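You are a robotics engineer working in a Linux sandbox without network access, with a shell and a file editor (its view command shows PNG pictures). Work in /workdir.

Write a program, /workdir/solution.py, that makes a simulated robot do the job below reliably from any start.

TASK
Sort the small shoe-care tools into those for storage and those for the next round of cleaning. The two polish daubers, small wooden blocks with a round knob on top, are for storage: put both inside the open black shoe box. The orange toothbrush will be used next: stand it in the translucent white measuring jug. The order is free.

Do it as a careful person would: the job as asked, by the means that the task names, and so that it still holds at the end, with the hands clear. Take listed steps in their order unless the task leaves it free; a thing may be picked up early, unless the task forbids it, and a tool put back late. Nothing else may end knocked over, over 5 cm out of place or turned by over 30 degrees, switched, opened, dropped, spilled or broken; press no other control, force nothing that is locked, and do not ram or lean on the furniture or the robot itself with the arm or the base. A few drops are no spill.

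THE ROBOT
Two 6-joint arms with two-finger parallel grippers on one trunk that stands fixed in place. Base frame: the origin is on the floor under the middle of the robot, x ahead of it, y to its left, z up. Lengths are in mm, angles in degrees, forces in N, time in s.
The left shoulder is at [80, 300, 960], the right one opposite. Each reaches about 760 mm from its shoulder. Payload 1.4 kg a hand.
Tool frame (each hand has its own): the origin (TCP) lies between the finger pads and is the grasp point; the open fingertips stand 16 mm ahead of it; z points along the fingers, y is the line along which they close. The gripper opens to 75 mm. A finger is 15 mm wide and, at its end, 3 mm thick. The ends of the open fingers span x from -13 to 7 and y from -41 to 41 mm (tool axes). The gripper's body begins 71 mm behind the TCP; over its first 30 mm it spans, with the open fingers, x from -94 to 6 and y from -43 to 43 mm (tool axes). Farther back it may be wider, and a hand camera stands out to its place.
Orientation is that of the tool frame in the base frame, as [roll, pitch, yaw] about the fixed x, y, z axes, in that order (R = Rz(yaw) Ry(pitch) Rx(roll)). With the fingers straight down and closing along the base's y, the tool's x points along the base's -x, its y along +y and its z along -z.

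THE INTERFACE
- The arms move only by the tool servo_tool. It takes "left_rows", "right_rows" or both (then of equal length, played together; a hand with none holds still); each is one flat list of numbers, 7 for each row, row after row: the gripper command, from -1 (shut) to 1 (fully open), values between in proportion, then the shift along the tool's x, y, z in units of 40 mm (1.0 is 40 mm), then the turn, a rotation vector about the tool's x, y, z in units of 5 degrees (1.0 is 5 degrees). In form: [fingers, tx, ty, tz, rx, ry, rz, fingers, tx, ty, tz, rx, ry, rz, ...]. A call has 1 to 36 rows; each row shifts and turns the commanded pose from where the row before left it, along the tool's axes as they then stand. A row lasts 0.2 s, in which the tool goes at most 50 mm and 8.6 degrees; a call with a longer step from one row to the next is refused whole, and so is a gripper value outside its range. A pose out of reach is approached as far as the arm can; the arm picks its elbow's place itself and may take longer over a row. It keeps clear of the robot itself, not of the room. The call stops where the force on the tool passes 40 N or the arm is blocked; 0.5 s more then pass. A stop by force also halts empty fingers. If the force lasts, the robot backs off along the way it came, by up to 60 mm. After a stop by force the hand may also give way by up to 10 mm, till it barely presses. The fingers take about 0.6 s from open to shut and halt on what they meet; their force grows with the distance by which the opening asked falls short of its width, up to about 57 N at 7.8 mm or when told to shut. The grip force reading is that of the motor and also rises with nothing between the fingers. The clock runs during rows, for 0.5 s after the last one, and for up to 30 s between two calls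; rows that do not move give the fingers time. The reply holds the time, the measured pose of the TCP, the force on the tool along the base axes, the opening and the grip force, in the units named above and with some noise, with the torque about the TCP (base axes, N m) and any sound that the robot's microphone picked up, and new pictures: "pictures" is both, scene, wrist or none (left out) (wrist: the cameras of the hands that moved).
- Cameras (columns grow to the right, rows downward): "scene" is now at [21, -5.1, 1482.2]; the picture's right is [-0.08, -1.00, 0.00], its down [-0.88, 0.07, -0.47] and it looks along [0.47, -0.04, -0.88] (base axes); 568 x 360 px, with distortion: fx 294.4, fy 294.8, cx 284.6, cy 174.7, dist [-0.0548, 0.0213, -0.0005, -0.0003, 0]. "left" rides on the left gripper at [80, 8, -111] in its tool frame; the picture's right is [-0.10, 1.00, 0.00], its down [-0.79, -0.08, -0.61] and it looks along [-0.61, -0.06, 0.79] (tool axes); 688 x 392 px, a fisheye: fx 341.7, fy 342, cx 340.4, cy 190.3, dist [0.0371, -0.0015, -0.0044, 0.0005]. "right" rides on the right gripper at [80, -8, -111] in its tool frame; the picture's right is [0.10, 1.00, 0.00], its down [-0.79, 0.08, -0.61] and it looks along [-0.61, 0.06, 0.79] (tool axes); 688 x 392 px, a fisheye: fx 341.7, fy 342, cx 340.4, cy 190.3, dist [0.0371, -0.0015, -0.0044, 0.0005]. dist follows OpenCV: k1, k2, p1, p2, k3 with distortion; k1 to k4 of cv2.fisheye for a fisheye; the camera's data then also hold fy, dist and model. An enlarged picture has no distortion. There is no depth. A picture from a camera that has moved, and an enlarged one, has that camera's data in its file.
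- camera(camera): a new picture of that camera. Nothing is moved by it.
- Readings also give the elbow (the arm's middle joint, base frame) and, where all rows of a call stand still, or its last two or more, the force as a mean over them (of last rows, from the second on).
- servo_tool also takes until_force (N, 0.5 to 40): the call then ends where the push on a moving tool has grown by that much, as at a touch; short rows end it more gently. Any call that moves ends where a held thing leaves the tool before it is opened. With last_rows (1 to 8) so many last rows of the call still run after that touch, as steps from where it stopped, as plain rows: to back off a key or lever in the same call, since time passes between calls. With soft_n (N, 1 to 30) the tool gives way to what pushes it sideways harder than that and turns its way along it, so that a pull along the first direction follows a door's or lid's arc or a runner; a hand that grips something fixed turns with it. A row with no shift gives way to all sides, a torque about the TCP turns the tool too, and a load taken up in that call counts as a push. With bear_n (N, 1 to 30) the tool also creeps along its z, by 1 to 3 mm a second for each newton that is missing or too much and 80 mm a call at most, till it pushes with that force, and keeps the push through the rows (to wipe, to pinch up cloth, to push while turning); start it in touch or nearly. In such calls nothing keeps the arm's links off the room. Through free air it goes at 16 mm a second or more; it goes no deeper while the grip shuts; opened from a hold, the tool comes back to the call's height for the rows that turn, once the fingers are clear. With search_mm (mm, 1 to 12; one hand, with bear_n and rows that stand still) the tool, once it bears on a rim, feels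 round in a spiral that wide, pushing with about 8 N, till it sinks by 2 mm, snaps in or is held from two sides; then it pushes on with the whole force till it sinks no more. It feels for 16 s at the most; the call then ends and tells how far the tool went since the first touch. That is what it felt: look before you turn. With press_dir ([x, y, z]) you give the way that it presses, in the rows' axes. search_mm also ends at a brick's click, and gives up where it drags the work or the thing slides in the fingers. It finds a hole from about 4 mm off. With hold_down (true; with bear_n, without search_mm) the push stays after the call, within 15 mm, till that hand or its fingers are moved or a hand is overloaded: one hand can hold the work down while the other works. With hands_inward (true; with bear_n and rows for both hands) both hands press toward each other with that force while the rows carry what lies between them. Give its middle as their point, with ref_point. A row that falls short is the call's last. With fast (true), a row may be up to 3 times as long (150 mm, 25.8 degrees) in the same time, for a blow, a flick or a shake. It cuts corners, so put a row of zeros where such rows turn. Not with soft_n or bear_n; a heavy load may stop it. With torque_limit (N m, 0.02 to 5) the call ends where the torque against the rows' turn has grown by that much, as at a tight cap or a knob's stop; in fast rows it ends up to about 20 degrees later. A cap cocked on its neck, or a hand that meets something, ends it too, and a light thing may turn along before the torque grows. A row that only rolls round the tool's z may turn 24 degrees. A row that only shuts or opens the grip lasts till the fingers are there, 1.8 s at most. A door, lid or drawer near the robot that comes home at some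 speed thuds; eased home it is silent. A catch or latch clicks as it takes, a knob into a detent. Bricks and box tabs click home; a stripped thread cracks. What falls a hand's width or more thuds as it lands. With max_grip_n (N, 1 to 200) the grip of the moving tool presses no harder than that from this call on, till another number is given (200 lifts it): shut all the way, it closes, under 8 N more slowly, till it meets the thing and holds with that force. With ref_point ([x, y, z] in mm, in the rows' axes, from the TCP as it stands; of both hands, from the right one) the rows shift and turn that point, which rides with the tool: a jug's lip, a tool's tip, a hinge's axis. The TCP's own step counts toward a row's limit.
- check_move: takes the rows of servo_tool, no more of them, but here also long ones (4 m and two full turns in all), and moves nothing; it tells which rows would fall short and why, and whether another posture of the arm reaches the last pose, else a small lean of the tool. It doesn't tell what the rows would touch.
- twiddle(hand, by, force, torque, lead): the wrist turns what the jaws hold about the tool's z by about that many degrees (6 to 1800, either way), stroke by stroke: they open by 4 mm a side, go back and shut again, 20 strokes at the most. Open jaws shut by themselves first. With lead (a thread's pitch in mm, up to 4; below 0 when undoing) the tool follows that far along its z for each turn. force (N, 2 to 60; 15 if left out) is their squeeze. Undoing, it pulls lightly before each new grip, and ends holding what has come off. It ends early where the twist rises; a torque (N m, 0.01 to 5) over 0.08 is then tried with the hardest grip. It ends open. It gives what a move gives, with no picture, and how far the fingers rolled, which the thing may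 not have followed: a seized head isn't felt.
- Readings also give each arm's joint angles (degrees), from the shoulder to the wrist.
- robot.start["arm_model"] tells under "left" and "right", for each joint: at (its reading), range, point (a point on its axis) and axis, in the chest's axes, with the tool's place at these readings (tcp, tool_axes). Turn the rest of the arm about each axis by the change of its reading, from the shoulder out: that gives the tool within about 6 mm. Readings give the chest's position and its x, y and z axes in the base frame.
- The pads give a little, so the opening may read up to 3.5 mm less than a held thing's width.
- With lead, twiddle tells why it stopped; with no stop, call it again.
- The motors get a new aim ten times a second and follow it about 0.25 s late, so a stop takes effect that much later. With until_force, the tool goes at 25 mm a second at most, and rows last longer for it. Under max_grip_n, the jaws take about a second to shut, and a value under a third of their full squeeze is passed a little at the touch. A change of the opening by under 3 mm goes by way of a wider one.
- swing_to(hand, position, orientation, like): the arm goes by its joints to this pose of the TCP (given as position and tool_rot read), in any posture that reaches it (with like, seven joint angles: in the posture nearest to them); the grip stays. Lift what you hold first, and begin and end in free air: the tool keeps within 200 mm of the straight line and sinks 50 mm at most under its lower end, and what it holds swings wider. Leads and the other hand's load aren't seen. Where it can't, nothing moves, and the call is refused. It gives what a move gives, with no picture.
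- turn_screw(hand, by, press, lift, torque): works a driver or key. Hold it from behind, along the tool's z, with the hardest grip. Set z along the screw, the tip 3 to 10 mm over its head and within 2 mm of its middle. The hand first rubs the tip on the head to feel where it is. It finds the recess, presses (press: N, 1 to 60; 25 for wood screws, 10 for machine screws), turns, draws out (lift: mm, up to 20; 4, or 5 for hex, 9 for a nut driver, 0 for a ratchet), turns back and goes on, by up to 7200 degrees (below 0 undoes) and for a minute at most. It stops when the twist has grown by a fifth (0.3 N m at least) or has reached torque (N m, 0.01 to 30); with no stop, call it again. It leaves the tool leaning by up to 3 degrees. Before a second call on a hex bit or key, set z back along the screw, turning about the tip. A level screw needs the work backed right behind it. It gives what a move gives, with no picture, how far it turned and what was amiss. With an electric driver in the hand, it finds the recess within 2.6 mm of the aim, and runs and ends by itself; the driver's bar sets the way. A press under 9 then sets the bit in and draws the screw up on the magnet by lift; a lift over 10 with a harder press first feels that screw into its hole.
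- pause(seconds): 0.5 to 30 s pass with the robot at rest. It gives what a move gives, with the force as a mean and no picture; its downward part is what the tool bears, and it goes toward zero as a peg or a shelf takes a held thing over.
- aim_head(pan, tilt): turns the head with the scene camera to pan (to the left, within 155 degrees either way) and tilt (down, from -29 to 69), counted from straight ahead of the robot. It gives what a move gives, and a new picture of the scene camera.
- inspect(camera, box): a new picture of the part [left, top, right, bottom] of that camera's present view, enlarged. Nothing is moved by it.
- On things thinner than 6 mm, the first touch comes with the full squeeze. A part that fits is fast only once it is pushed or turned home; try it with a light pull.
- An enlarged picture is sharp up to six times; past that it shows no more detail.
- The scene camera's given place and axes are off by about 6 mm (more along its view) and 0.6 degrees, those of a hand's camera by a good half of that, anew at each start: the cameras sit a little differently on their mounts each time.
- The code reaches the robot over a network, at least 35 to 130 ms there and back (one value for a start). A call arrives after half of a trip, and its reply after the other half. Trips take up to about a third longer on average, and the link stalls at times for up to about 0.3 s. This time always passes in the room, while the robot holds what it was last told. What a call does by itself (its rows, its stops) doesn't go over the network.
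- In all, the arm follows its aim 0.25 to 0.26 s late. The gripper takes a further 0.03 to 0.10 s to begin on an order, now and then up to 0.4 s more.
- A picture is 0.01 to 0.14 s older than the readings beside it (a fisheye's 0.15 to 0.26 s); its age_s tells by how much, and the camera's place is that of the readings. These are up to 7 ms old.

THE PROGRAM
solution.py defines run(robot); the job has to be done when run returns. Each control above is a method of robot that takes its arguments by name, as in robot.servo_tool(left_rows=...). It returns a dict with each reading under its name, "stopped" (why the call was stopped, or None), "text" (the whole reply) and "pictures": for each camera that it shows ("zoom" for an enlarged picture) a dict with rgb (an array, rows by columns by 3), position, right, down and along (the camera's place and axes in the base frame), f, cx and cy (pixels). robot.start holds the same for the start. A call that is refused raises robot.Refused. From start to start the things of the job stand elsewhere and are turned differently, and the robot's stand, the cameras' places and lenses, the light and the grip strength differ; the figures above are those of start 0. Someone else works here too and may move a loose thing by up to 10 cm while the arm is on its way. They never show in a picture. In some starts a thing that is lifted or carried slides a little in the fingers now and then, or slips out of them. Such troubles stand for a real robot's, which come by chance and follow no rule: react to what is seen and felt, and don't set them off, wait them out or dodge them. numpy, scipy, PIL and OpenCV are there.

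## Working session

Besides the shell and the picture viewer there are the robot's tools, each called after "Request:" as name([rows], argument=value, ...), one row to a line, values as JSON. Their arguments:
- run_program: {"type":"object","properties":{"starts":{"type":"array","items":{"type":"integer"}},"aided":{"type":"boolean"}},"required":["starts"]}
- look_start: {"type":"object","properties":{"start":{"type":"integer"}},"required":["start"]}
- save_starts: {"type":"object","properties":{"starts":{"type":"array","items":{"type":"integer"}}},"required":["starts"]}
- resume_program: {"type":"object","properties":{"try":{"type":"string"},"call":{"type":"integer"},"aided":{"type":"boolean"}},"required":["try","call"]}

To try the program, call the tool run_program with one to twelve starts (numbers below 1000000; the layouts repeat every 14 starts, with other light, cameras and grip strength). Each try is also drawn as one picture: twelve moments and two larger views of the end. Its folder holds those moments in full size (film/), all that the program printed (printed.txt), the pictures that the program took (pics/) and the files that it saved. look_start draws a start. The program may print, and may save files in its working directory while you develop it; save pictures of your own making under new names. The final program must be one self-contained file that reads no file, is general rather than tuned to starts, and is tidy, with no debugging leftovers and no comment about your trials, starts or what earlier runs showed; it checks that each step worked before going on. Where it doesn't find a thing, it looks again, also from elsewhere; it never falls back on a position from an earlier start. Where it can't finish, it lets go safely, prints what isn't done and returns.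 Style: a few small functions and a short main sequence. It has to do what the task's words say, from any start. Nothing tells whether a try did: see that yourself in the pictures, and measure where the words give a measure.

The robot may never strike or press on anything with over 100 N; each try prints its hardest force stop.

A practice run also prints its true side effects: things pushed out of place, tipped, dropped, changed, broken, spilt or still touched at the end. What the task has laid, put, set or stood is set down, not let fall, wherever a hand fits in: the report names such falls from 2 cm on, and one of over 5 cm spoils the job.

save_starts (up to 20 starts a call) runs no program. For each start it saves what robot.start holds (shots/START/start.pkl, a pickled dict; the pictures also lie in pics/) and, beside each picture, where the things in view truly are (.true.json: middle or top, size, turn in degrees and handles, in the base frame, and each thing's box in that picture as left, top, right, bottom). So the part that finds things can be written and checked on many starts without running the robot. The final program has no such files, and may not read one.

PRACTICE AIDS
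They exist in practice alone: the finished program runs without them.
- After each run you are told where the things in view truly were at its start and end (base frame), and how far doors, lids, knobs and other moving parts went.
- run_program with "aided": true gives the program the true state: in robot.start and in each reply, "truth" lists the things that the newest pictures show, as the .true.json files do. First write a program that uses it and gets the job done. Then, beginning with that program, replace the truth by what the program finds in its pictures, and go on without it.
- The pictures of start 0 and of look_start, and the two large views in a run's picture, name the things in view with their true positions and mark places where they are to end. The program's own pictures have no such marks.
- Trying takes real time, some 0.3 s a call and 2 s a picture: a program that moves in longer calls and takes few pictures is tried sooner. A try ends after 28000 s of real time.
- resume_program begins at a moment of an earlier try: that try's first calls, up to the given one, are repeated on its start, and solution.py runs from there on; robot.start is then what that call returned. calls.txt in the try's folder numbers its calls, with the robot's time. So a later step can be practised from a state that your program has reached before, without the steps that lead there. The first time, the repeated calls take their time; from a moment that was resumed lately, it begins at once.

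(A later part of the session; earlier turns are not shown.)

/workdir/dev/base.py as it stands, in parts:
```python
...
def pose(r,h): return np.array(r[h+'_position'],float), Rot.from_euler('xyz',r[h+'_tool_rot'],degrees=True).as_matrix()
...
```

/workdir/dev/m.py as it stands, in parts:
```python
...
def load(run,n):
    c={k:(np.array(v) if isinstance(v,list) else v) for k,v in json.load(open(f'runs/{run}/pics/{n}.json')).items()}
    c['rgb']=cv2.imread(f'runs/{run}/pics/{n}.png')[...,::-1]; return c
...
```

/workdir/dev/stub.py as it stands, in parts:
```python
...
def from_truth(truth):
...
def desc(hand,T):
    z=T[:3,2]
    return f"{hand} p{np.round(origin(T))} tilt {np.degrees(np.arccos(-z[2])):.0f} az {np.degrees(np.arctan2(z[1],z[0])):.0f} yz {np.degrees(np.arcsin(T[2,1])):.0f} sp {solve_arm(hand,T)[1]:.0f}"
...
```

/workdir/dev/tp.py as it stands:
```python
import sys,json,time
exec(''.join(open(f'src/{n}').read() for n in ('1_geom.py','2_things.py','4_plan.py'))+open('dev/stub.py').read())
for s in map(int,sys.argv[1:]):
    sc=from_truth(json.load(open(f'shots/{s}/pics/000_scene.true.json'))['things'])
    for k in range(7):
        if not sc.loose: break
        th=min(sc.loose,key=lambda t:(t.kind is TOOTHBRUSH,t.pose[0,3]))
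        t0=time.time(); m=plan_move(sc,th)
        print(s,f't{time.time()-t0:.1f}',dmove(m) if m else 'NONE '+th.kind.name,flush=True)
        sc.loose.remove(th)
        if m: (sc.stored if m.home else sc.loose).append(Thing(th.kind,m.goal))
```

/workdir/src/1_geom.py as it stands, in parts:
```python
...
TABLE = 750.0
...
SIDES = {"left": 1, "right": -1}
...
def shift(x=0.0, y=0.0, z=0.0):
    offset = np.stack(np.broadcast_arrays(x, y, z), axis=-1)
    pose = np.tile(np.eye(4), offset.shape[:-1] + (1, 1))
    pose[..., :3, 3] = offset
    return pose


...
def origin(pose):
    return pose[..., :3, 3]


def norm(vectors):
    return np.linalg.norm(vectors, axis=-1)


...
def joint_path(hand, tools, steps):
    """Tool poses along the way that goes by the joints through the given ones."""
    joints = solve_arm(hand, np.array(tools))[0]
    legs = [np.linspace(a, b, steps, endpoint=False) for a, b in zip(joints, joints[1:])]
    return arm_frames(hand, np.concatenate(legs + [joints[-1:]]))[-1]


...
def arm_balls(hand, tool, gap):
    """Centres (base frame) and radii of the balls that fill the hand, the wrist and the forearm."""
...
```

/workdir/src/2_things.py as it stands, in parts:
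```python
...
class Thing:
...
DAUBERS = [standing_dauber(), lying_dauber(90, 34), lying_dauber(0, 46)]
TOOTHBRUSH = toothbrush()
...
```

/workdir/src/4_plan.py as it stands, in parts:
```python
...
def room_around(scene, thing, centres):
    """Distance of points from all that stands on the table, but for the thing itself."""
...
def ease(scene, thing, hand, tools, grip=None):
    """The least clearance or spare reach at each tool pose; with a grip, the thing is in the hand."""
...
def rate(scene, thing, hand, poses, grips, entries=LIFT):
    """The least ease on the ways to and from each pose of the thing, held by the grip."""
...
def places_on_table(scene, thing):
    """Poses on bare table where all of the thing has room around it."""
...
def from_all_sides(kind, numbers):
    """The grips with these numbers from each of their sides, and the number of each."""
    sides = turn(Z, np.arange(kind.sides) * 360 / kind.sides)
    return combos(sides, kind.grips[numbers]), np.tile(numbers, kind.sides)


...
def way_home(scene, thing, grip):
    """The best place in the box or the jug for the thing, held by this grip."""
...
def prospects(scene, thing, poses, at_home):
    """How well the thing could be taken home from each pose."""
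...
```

View /workdir/dev/v1.png

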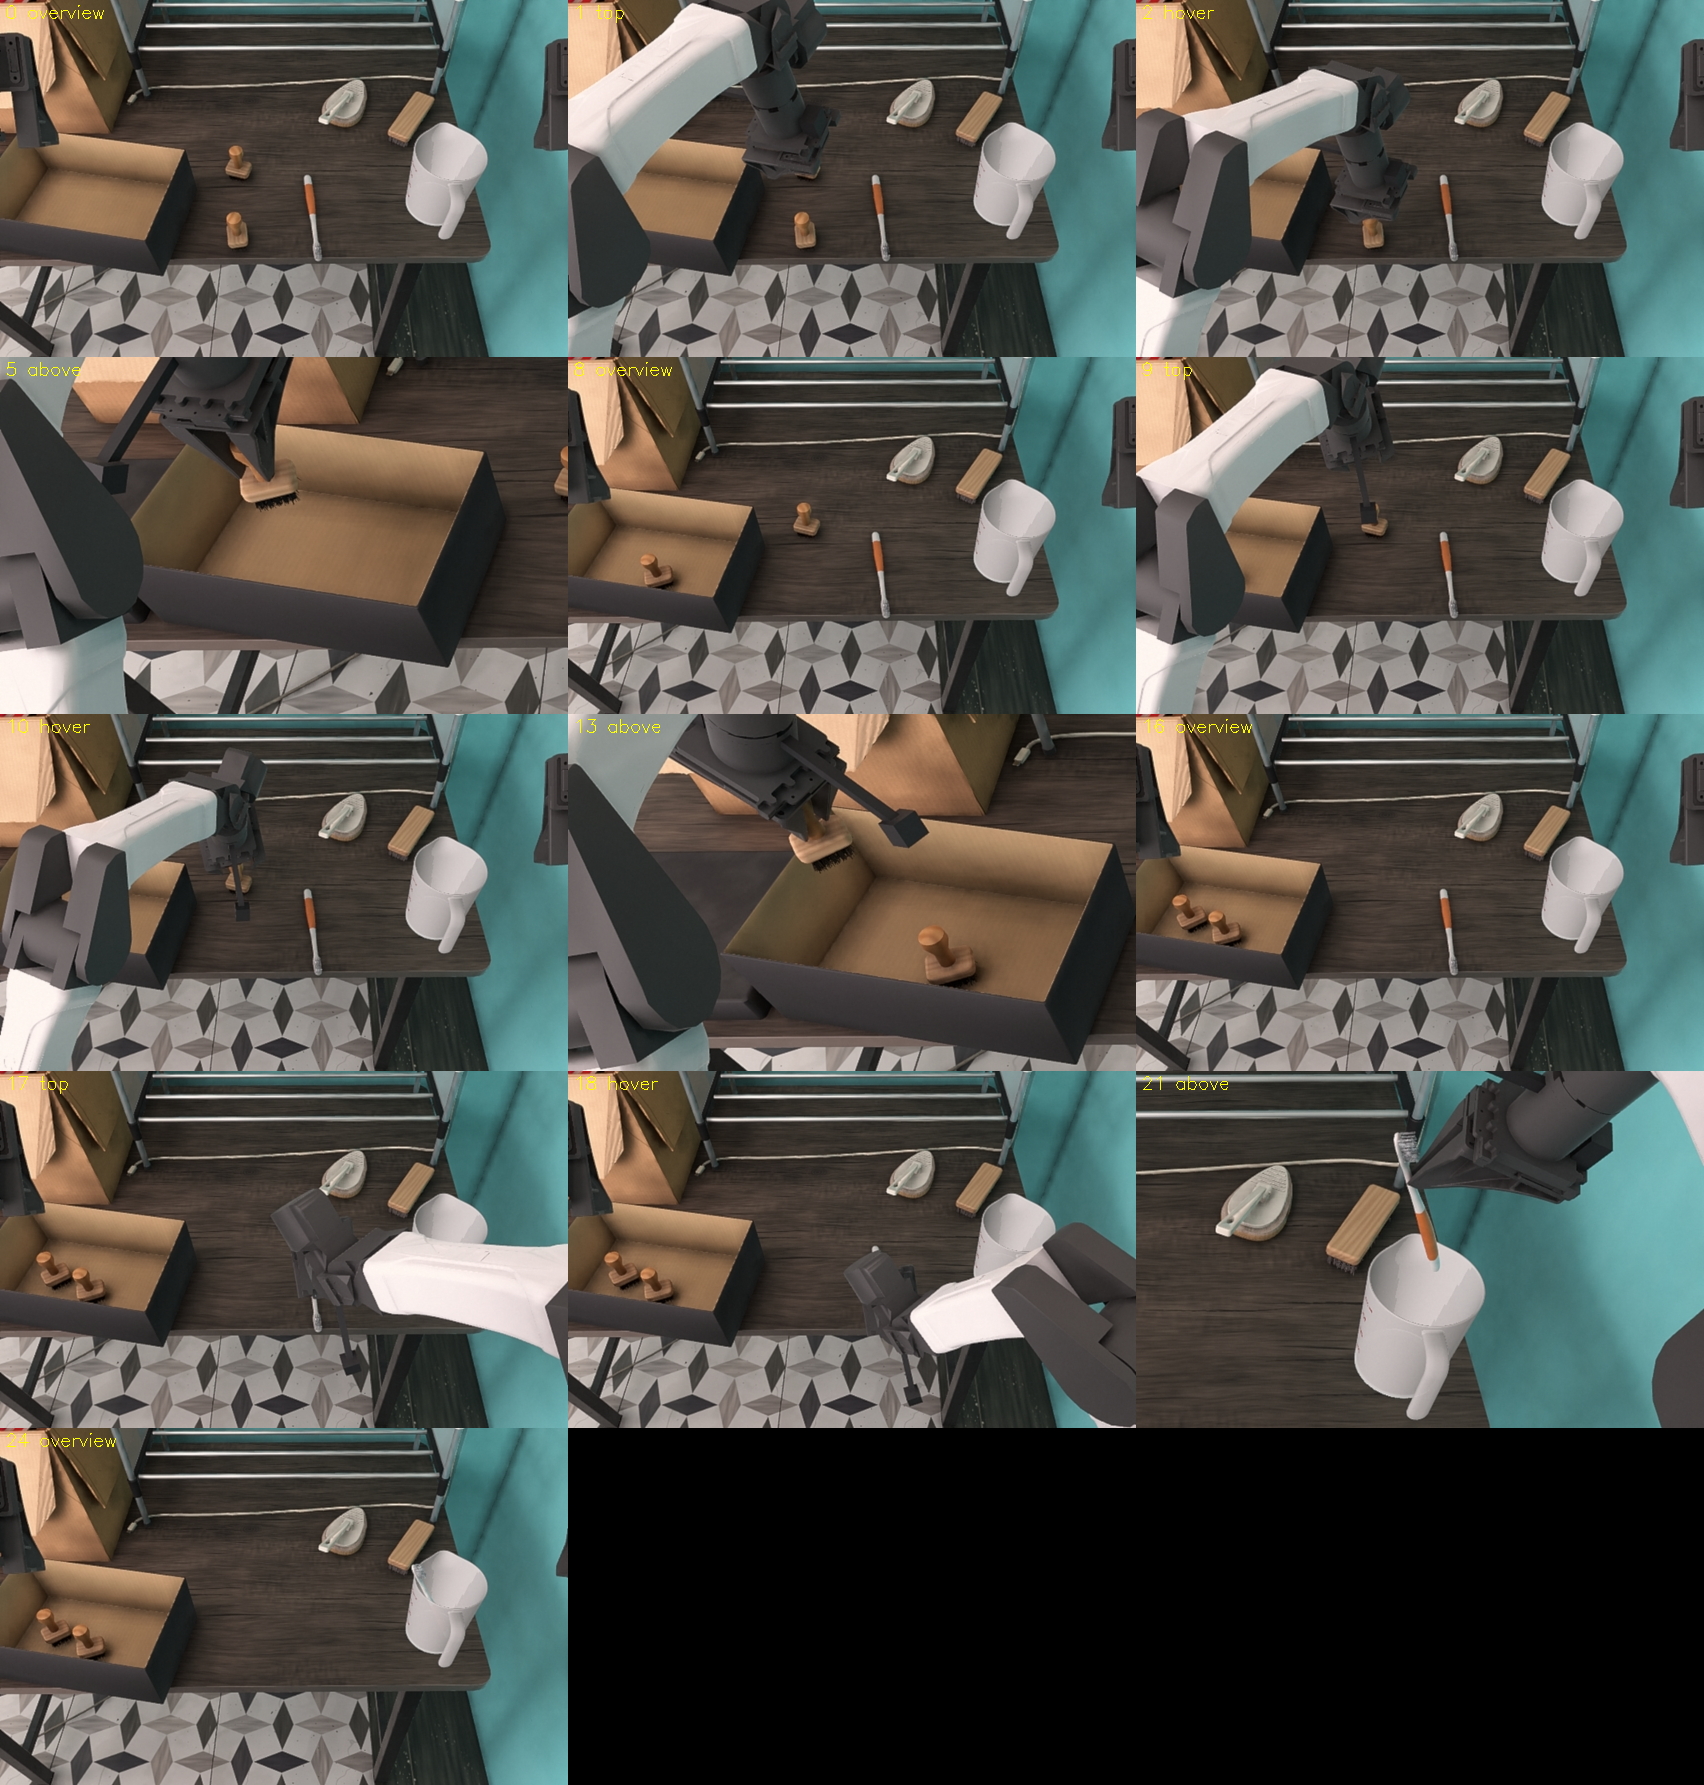

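View /workdir/dev/v.png

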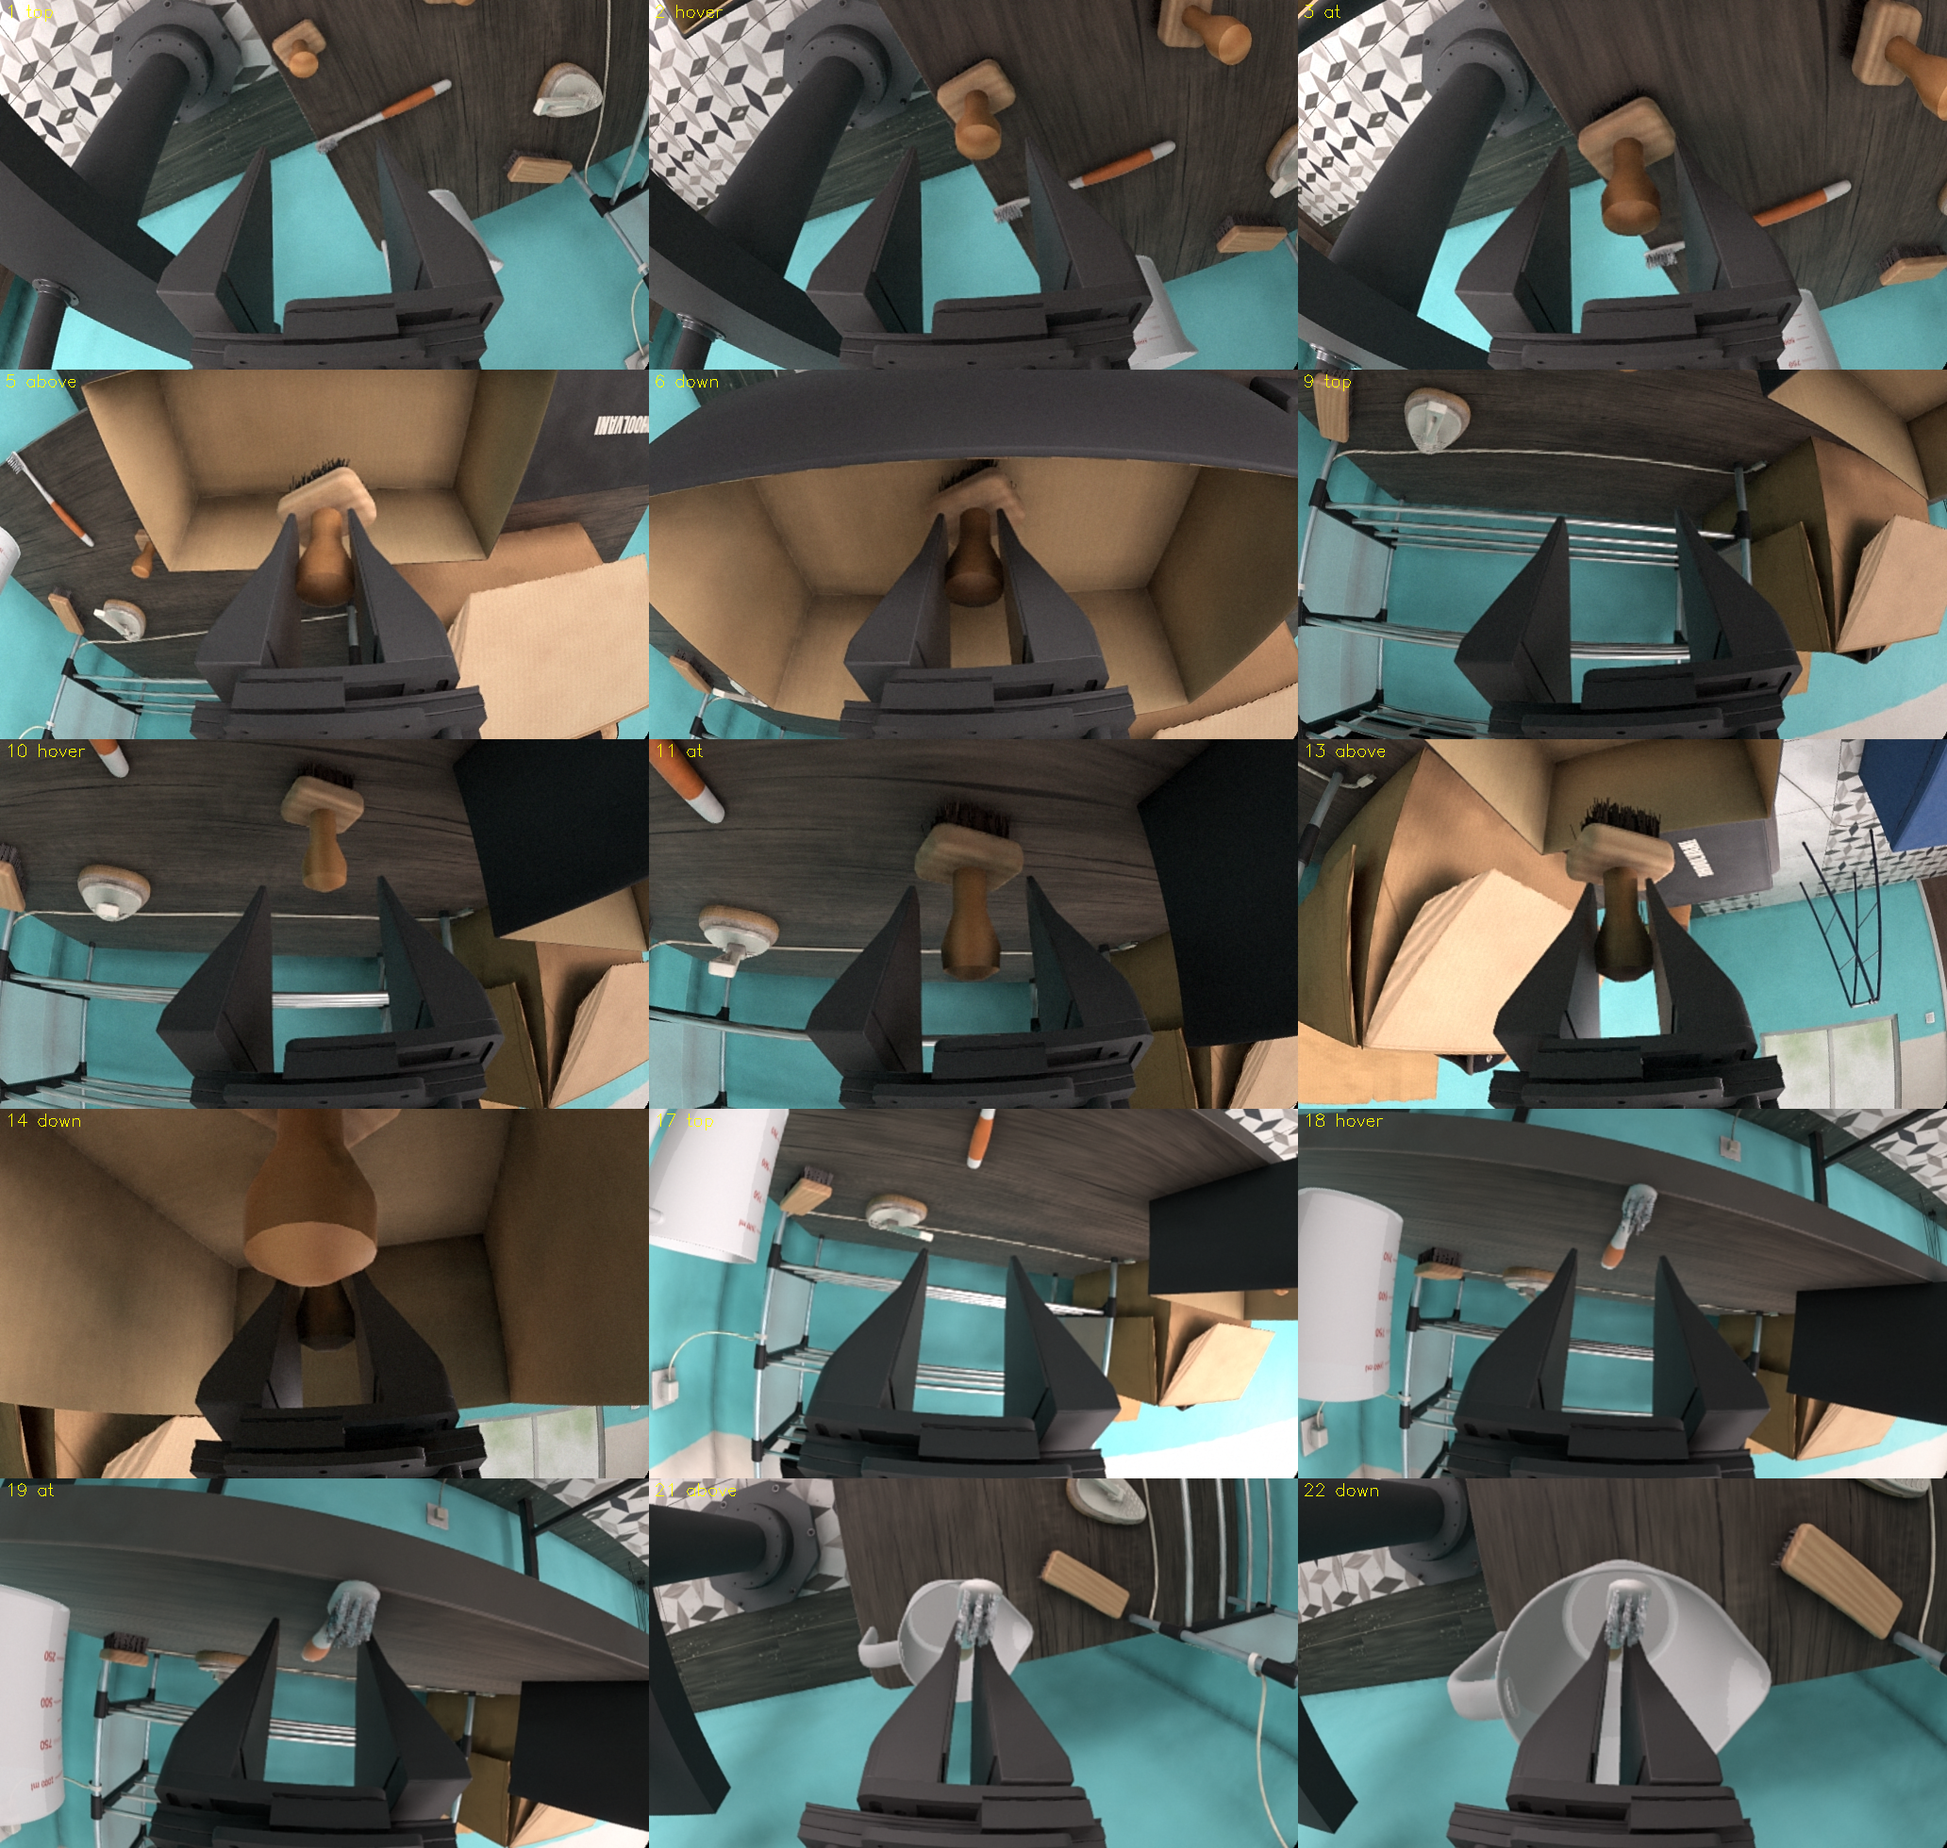

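```bash
cd /workdir && (python3 dev/tp.py 0 1 2 3 4 5 6 > /tmp/a.txt & python3 dev/tp.py 7 8 9 10 11 12 13 > /tmp/b.txt; wait; cat /tmp/a.txt /tmp/b.txt)
python3 - <<'EOF'
import json
for s in range(14):
    T=json.load(open(f'/workdir/shots/{s}/pics/000_scene.true.json'))['things']
    print(s,' | '.join(f"{t['name'].split()[-1][:6]} {t['centre'][0]:.0f},{t['centre'][1]:.0f} {t.get('yaw','')}" for t in T if any(k in t['name'] for k in('dauber','tooth','jug')) or t['name']=='shoe box'))
EOF
```

```text
0 t4.7 dauber Q 27 home left p[463.   5. 810.] tilt 15 az -83 yz 0 sp 41 ->  p[578. 242. 813.] tilt 15 az 11 yz 0 sp 24
0 t4.6 dauber Q 20 DETOUR right p[687.  21. 808.] tilt 60 az 15 yz 0 sp 14 ->  p[596.   0. 808.] tilt 60 az 22 yz 0 sp 106
0 t3.2 dauber Q 22 home left p[592.   0. 808.] tilt 36 az -2 yz 0 sp 14 ->  p[602. 148. 811.] tilt 36 az -76 yz 0 sp 15
0 t5.7 toothbrush Q 15 DETOUR right p[555. -80. 767.] tilt 29 az 61 yz 16 sp 41 ->  p[506. -42. 767.] tilt 29 az -40 yz 16 sp 25
0 t4.4 toothbrush Q 25 home right p[511. -48. 767.] tilt 24 az 108 yz 0 sp 29 ->  p[ 571. -283.  896.] tilt 47 az 22 yz 0 sp 137
1 t7.0 dauber Q 27 home left p[478. 119. 811.] tilt 6 az -111 yz 0 sp 70 ->  p[501. 376. 814.] tilt 6 az -10 yz 0 sp 60
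1 t5.0 dauber Q 26 home left p[623. 120. 809.] tilt 33 az 13 yz 0 sp 20 ->  p[540. 442. 812.] tilt 33 az 65 yz 0 sp 88
1 t4.4 toothbrush Q 15 home right p[477. -26. 765.] tilt 48 az 6 yz 0 sp 160 ->  p[ 561. -226.  893.] tilt 16 az 74 yz -0 sp 32
2 t4.0 dauber Q 27 home left p[502.  75. 810.] tilt 15 az -104 yz 0 sp 35 ->  p[559. 237. 813.] tilt 15 az -25 yz 0 sp 42
2 t4.8 dauber Q 18 DETOUR right p[706.  -9. 808.] tilt 60 az 16 yz 0 sp 12 ->  p[546. -24. 808.] tilt 60 az 26 yz 0 sp 143
2 t2.5 dauber Q 23 home left p[542. -22. 809.] tilt 30 az -46 yz 0 sp 30 ->  p[574. 309. 812.] tilt 30 az -16 yz 0 sp 93
2 t4.2 toothbrush Q 15 home right p[537. -81. 765.] tilt 48 az -18 yz 0 sp 119 ->  p[ 538. -269.  893.] tilt 16 az 81 yz -0 sp 44
3 t4.3 dauber Q 24 home left p[559. 121. 809.] tilt 24 az -77 yz 0 sp 28 ->  p[539. 258. 812.] tilt 24 az 86 yz 0 sp 41
3 t3.5 dauber Q 16 home left p[664. 122. 808.] tilt 54 az 31 yz 0 sp 18 ->  p[640. 261. 811.] tilt 54 az -10 yz 0 sp 122
3 t6.5 toothbrush Q 14 DETOUR left p[565. -19. 766.] tilt 36 az 1 yz 0 sp 26 ->  p[446.  42. 766.] tilt 36 az -60 yz 0 sp 165
3 t4.4 toothbrush Q 19 home right p[495. -43. 768.] tilt 16 az 120 yz 0 sp 20 ->  p[ 493. -248.  895.] tilt 55 az -9 yz 0 sp 114
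4 t7.3 dauber Q 28 home left p[477.  83. 812.] tilt 0 az -144 yz 0 sp 16 ->  p[472. 317. 815.] tilt 0 az 86 yz 0 sp 91
4 t6.0 dauber Q 21 home left p[633. 169. 809.] tilt 27 az -22 yz 0 sp 11 ->  p[477. 396. 812.] tilt 27 az 77 yz 0 sp 125
4 t5.0 toothbrush Q 25 home right p[427.  -7. 767.] tilt 24 az -27 yz 0 sp 39 ->  p[ 460. -253.  896.] tilt 47 az 28 yz 0 sp 119
5 t3.1 dauber Q 26 home left p[529.  20. 809.] tilt 24 az -0 yz 0 sp 31 ->  p[513. 234. 812.] tilt 24 az -0 yz 0 sp 125
5 t4.5 dauber Q 8 home left p[697.  72. 808.] tilt 66 az 22 yz 0 sp 13 ->  p[698. 256. 811.] tilt 66 az 24 yz 0 sp 77
5 t4.0 NONE toothbrush
6 t5.1 dauber Q 27 home left p[447.  30. 810.] tilt 12 az -117 yz 0 sp 55 ->  p[540. 201. 813.] tilt 12 az 14 yz 0 sp 42
6 t5.6 dauber Q 13 DETOUR right p[651.  27. 808.] tilt 57 az 63 yz 0 sp 9 ->  p[596.   0. 808.] tilt 57 az 42 yz 0 sp 95
6 t3.4 dauber Q 21 home left p[594.  -0. 808.] tilt 45 az 18 yz 0 sp 13 ->  p[565. 128. 811.] tilt 45 az -88 yz 0 sp 36
6 t5.8 toothbrush Q 14 DETOUR right p[548. -87. 768.] tilt 18 az 7 yz 8 sp 42 ->  p[464.   8. 768.] tilt 18 az -34 yz 8 sp 49
6 t4.7 toothbrush Q 19 home right p[495. -43. 768.] tilt 16 az 120 yz 0 sp 20 ->  p[ 512. -256.  895.] tilt 55 az 48 yz 0 sp 117
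7 t2.4 dauber Q 17 home left p[623. -46. 808.] tilt 45 az -30 yz 0 sp 12 ->  p[610. 141. 811.] tilt 45 az -81 yz 0 sp 11
7 t3.1 dauber Q 3 DETOUR right p[684.  46. 808.] tilt 66 az 54 yz 0 sp 7 ->  p[572.   1. 808.] tilt 66 az 32 yz 0 sp 128
7 t2.1 dauber Q 23 home left p[566.   0. 809.] tilt 30 az -4 yz 0 sp 15 ->  p[606. 240. 812.] tilt 30 az 6 yz 0 sp 59
7 t4.2 toothbrush Q 20 home right p[ 539. -133.  767.] tilt 21 az 86 yz 8 sp 48 ->  p[ 572. -372.  896.] tilt 51 az 34 yz 3 sp 112
8 t6.5 dauber Q 19 home left p[645. -36. 808.] tilt 60 az 6 yz 0 sp 14 ->  p[510. 160. 811.] tilt 60 az -91 yz 0 sp 70
8 t6.2 dauber Q 18 home left p[663.  31. 808.] tilt 48 az 1 yz 0 sp 9 ->  p[533. 360. 811.] tilt 48 az 68 yz 0 sp 108
8 t6.6 toothbrush Q 17 DETOUR right p[ 501. -107.  768.] tilt 12 az 26 yz 0 sp 59 ->  p[492. -41. 768.] tilt 12 az -72 yz 0 sp 28
8 t4.9 toothbrush Q 22 home right p[511. -98. 767.] tilt 24 az 108 yz 0 sp 38 ->  p[ 512. -348.  896.] tilt 47 az -13 yz 0 sp 144
9 t6.2 dauber Q 26 home left p[568.  -8. 809.] tilt 33 az -43 yz 0 sp 28 ->  p[541. 265. 812.] tilt 33 az -73 yz 0 sp 74
9 t8.6 dauber Q 24 DETOUR left p[645.   7. 808.] tilt 48 az -24 yz 0 sp 29 ->  p[569.  -0. 808.] tilt 48 az 14 yz 0 sp 47
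9 t5.7 dauber Q 26 home left p[566.   1. 809.] tilt 30 az -16 yz 0 sp 21 ->  p[518. 355. 812.] tilt 30 az 98 yz 0 sp 51
9 t4.7 toothbrush Q 24 home right p[517. -30. 767.] tilt 24 az 89 yz 0 sp 14 ->  p[ 526. -301.  896.] tilt 47 az -38 yz 0 sp 141
10 t4.9 dauber Q 21 home left p[578. 124. 808.] tilt 42 az 48 yz 0 sp 27 ->  p[560. 267. 811.] tilt 42 az -78 yz 0 sp 52
10 t5.4 dauber Q 8 DETOUR left p[702. 138. 808.] tilt 60 az 31 yz 0 sp 6 ->  p[571. 101. 808.] tilt 60 az 42 yz 0 sp 58
10 t4.7 dauber Q 26 home left p[565. 100. 809.] tilt 24 az 0 yz 0 sp 38 ->  p[535. 340. 812.] tilt 24 az 0 yz 0 sp 107
10 t4.2 toothbrush Q 21 DETOUR left p[545.  41. 766.] tilt 40 az -1 yz 0 sp 93 ->  p[494. -61. 766.] tilt 40 az -84 yz 0 sp 56
10 t3.1 toothbrush Q 25 home right p[ 500. -126.  767.] tilt 24 az 96 yz 0 sp 63 ->  p[630. -80. 896.] tilt 47 az 3 yz 0 sp 44
11 t5.2 dauber Q 24 home left p[562.  12. 809.] tilt 30 az 1 yz 0 sp 21 ->  p[527. 194. 812.] tilt 30 az 73 yz 0 sp 49
11 t6.2 dauber Q 23 DETOUR right p[648. -26. 808.] tilt 48 az 41 yz 0 sp 29 ->  p[495.  49. 808.] tilt 48 az 60 yz 0 sp 115
11 t4.7 dauber Q 28 home left p[501.  55. 812.] tilt 3 az -138 yz 0 sp 32 ->  p[558. 275. 815.] tilt 3 az -101 yz 0 sp 31
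11 t3.5 toothbrush Q 15 home right p[ 578. -114.  765.] tilt 48 az 14 yz 0 sp 134 ->  p[ 579. -319.  893.] tilt 16 az 57 yz -0 sp 13
12 t3.5 dauber Q 19 home left p[614.  49. 809.] tilt 33 az -13 yz 0 sp 15 ->  p[590. 306. 812.] tilt 33 az 4 yz 0 sp 93
12 t4.7 dauber Q 19 DETOUR left p[686.  73. 808.] tilt 60 az 10 yz 0 sp 33 ->  p[571.  51. 808.] tilt 60 az 42 yz 0 sp 21
12 t2.2 dauber Q 20 home left p[566.  52. 809.] tilt 27 az -30 yz 0 sp 35 ->  p[590. 232. 812.] tilt 27 az -14 yz 0 sp 63
12 t3.9 toothbrush Q 15 home right p[660. -53. 765.] tilt 48 az 7 yz 0 sp 32 ->  p[ 541. -308.  893.] tilt 16 az -74 yz -0 sp 49
13 t6.7 dauber Q 27 home left p[507.   2. 810.] tilt 18 az -53 yz 0 sp 21 ->  p[503. 269. 813.] tilt 18 az -89 yz 0 sp 80
13 t4.6 dauber Q 24 home left p[646.  49. 808.] tilt 42 az -11 yz 0 sp 21 ->  p[576. 264. 811.] tilt 42 az 13 yz 0 sp 136
13 t2.1 toothbrush Q 15 home right p[ 458. -155.  765.] tilt 48 az 0 yz 0 sp 107 ->  p[ 474. -410.  893.] tilt 16 az -84 yz -0 sp 46
0 dauber 464,-1 -83.0 | box 584,243 -79.0 | dauber 686,21 33.0 | toothb 518,-98 29.0 | jug 553,-283 172.0
1 dauber 475,112 -171.0 | box 528,371 80.0 | dauber 626,121 -107.0 | toothb 528,-21 -174.0 | jug 540,-249 179.0
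2 dauber 501,69 166.0 | box 593,280 80.0 | dauber 705,-9 -170.0 | toothb 586,-97 162.0 | jug 523,-284 141.0
3 dauber 560,116 -59.0 | box 565,282 -1.0 | dauber 664,122 -35.0 | toothb 615,-18 1.0 | jug 481,-236 126.0
4 dauber 471,78 126.0 | box 473,325 -94.0 | dauber 637,167 -88.0 | toothb 470,-29 153.0 | jug 470,-252 13.0
5 dauber 534,20 -6.0 | box 592,226 -6.0 | dauber 695,71 52.0 | toothb 516,-33 6.0 | jug 566,-191 65.0
6 dauber 444,24 -87.0 | box 567,227 89.0 | dauber 651,26 21.0 | toothb 560,-90 -19.0 | jug 521,-251 33.0
7 dauber 624,-47 -54.0 | box 610,240 -90.0 | dauber 683,44 102.0 | toothb 526,-87 -73.0 | jug 581,-378 -21.0
8 dauber 644,-36 156.0 | box 512,261 -91.0 | dauber 664,31 67.0 | toothb 512,-102 26.0 | jug 518,-357 -43.0
9 dauber 571,-10 -91.0 | box 530,310 -76.0 | dauber 646,7 162.0 | toothb 518,19 -91.0 | jug 524,-312 -83.0
10 dauber 579,125 -84.0 | box 560,340 -90.0 | dauber 701,137 -11.0 | toothb 561,41 -1.0 | jug 640,-79 3.0
11 dauber 566,12 -155.0 | box 557,267 67.0 | dauber 649,-25 -19.0 | toothb 628,-101 -166.0 | jug 558,-351 -123.0
12 dauber 617,48 -61.0 | box 593,306 91.0 | dauber 685,73 -152.0 | toothb 711,-47 -173.0 | jug 521,-281 166.0
13 dauber 510,-3 157.0 | box 503,263 1.0 | dauber 648,49 -53.0 | toothb 510,-155 -180.0 | jug 470,-372 96.0
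```

```bash
cd /workdir && cat > dev/d1.py <<'EOF'
import sys,json,time,pickle
exec(''.join(open(f'src/{n}').read() for n in ('1_geom.py','2_things.py','4_plan.py'))+open('dev/stub.py').read())
def scn(s): return from_truth(json.load(open(f'shots/{s}/pics/000_scene.true.json'))['things'])
# transit check in start 4
L=pickle.load(open('runs/004_start4/log.pkl','rb'))
for i,e in enumerate(L):
    if e['label']=='lifted':
        sc=from_truth(L[i-2]['truth']); kind=TOOTHBRUSH if e['kind']=='toothbrush' else DAUBERS[0]
        th=min([t for t in sc.loose if t.kind is kind] or [Thing(kind,e['pose'])],key=lambda t:norm(origin(t.pose)-origin(e['pose'])))
        if sc.jug is None or sc.box is None: sc2=from_truth(L[0]['truth']); sc.jug=sc.jug or sc2.jug; sc.box=sc.box or sc2.box
        p=joint_path(e['hand'],[e['tool'],L[i+1]['tool']],12)
        print(e['kind'],ease(sc,th,e['hand'],p,e['grip']),'\n',origin(p).T)
sc=scn(5); sc.loose=[t for t in sc.loose if t.kind is TOOTHBRUSH]; th=sc.loose[0]
at_home = np.array([way_home(sc, th, g).quality if h else -np.inf for g, h in zip(th.kind.grips, th.kind.homing)])
for g,a in zip(th.kind.grips,at_home):
    if a>0: print(desc('right',shift(500,-200,0)@g),round(a))
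poses=places_on_table(sc,th); w=prospects(sc,th,poses,at_home); print(len(poses),w.max())
for i in np.argsort(-w)[:400:12]: print(origin(poses[i]@shift(95)),np.degrees(np.arctan2(poses[i,1,0],poses[i,0,0])).round(),w[i].round())
for s in (5,7,10):
    sc=scn(s); sc.loose.sort(key=lambda t:(t.kind is TOOTHBRUSH,t.pose[0,3])); sc.loose.pop(0); th=sc.loose[0]
    grips,n=from_all_sides(th.kind,np.arange(len(th.kind.grips)))
    for hand in SIDES:
        q=rate(sc,th,hand,th.pose,grips); b=q.argmax(); T=th.pose@grips[b]
        c,r=arm_balls(hand,T,50); room=room_around(sc,th,c)-r; tab=(c[:,2]-TABLE-r)
        print(s,desc(hand,T),q[b].round(),'room',room.argmin(),room.min().round(),'table',tab.argmin(),tab.min().round())
EOF
python3 dev/d1.py
```

```text
dauber [28.1 29.8 30.  30.1 30.2 30.4 30.5 30.6 30.8 30.9 31.  31.1 31.3] 
 [[474.7 475.9 472.8 466.9 459.7 452.9 447.7 445.2 445.9 449.9 456.6 465.2 474.2]
 [ 86.2 120.1 150.7 177.  198.8 216.4 230.5 242.3 253.2 264.8 278.4 295.2 316.1]
 [946.1 947.2 948.4 949.5 950.6 951.8 953.1 954.4 955.8 957.2 958.7 960.2 961.7]]
dauber [27.2 30.2 33.4 37.  30.4 26.1 33.1 37.6 43.5 52.9 64.7 66.2 62.9] 
 [[622.7 613.5 603.6 593.2 582.2 570.7 558.7 546.2 533.2 519.7 505.6 491.  475.8]
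 [171.2 192.9 213.8 234.1 253.7 272.8 291.4 309.6 327.3 344.7 361.7 378.3 394.6]
 [943.7 944.1 944.9 945.8 946.9 948.2 949.5 951.  952.4 953.9 955.5 957.2 958.9]]
toothbrush [30.8 50.1 29.  13.8 15.5 12.1  9.2 17.3 25.5 34.5 44.7 57.7 71.6] 
 [[ 449.4  457.9  464.9  470.6  475.1  478.7  481.4  483.4  484.7  485.4  485.4  484.7  483.1]
 [ -76.2  -94.  -111.2 -127.8 -143.6 -158.5 -172.4 -185.5 -197.7 -209.3 -220.4 -230.9 -241.2]
 [ 904.5  914.9  925.2  935.6  946.3  957.5  969.4  982.1  995.9 1010.8 1026.9 1044.2 1062.8]]
right p[ 644. -200.   17.] tilt 28 az 180 yz 0 sp -526 26
right p[ 644. -200.   17.] tilt 24 az 180 yz 0 sp -509 25
right p[ 643. -200.   17.] tilt 20 az 180 yz 0 sp -492 22
right p[ 642. -200.   18.] tilt 16 az 180 yz 0 sp -475 19
right p[ 642. -200.   18.] tilt 12 az 180 yz 0 sp -459 17
right p[ 644. -199.   17.] tilt 29 az -165 yz -8 sp -531 24
right p[ 644. -199.   17.] tilt 25 az -163 yz -8 sp -514 22
right p[ 643. -199.   17.] tilt 21 az -159 yz -8 sp -497 20
right p[ 642. -199.   18.] tilt 18 az -154 yz -8 sp -480 17
right p[ 642. -199.   18.] tilt 14 az -147 yz -8 sp -465 15
right p[ 644. -201.   17.] tilt 29 az 165 yz 8 sp -525 24
right p[ 644. -201.   17.] tilt 25 az 163 yz 8 sp -508 22
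right p[ 643. -201.   17.] tilt 21 az 159 yz 8 sp -491 20
right p[ 642. -201.   18.] tilt 18 az 154 yz 8 sp -474 17
right p[ 642. -201.   18.] tilt 14 az 147 yz 8 sp -458 15
right p[ 645. -200.   16.] tilt 36 az 180 yz 0 sp -475 3
right p[ 646. -200.   16.] tilt 40 az 180 yz 0 sp -492 9
right p[ 646. -200.   15.] tilt 44 az 180 yz 0 sp -509 15
right p[ 647. -200.   15.] tilt 48 az 180 yz 0 sp -526 17
right p[ 647. -200.   15.] tilt 52 az 180 yz 0 sp -544 13
right p[ 645. -201.   16.] tilt 37 az 169 yz -8 sp -474 2
right p[ 646. -201.   16.] tilt 41 az 171 yz -8 sp -491 7
right p[ 646. -201.   15.] tilt 45 az 172 yz -8 sp -508 11
right p[ 647. -201.   15.] tilt 49 az 173 yz -8 sp -525 15
right p[ 647. -201.   14.] tilt 52 az 174 yz -8 sp -543 15
right p[ 645. -199.   16.] tilt 37 az -169 yz 8 sp -481 2
right p[ 646. -199.   16.] tilt 41 az -171 yz 8 sp -497 7
right p[ 646. -199.   15.] tilt 45 az -172 yz 8 sp -514 11
right p[ 647. -199.   15.] tilt 49 az -173 yz 8 sp -531 15
right p[ 647. -199.   14.] tilt 52 az -174 yz 8 sp -548 15
683 22.15522507936274
[593.3 -73.8 750. ] 144.0 22.0
[593.1 -24.1 750. ] 156.0 13.0
[ 618.3 -123.8  750. ] 144.0 5.0
[593.3   1.2 750. ] 144.0 -10.0
[543.3  26.2 750. ] 144.0 -19.0
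[495.2 -52.1 750. ] -84.0 -30.0
[618.1  50.9 750. ] 156.0 -inf
[622.1  50.  750. ] 0.0 -inf
[621.4  26.6 750. ] 48.0 -inf
[495.7   2.  750. ] 72.0 -inf
[495.7 -48.  750. ] 72.0 -inf
[544.3 -27.  750. ] -108.0 -inf
[546.1 -51.8 750. ] -60.0 -inf
[546.4  23.4 750. ] -48.0 -inf
[546.7  -1.2 750. ] -36.0 -inf
[567.9 -75.  750. ] 180.0 -inf
[571.9 -99.1 750. ] 24.0 -inf
[546.7  48.8 750. ] -36.0 -inf
[568.6 -51.6 750. ] -132.0 -inf
[568.1 -50.9 750. ] -156.0 -inf
[571.1   1.8 750. ] 60.0 -inf
[572.1   0.4 750. ] 12.0 -inf
[567.9 -24.6 750. ] 168.0 -inf
[571.9  -0.9 750. ] -24.0 -inf
[571.1  -1.8 750. ] -60.0 -inf
[543.9 -51.8 750. ] -120.0 -inf
[546.4 -98.4 750. ] 48.0 -inf
[567.9  50.  750. ] 180.0 -inf
[568.6  51.6 750. ] 132.0 -inf
[568.1  24.1 750. ] -156.0 -inf
[597.1 -99.6 750. ] 12.0 -inf
[571.9  49.1 750. ] -24.0 -inf
[592.9 -50.  750. ] 180.0 -inf
[592.9 -75.4 750. ] -168.0 -inf
5 left p[697.  72. 808.] tilt 66 az 22 yz 0 sp 13 14.0 room 0 14.0 table 29 10.0
5 right p[698.  72. 808.] tilt 69 az 22 yz 0 sp 4 7.0 room 0 13.0 table 29 3.0
7 left p[685.  45. 808.] tilt 69 az 24 yz 0 sp 10 4.0 room 14 4.0 table 29 3.0
7 right p[684.  46. 808.] tilt 66 az 54 yz 0 sp 7 10.0 room 0 10.0 table 29 10.0
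10 left p[702. 138. 808.] tilt 60 az 31 yz 0 sp 6 14.0 room 14 14.0 table 29 26.0
10 right p[693. 139. 812.] tilt nan az -11 yz 0 sp -271 -inf room 32 30.0 table 0 45.0<string>:478: RuntimeWarning: invalid value encountered in arccos
```

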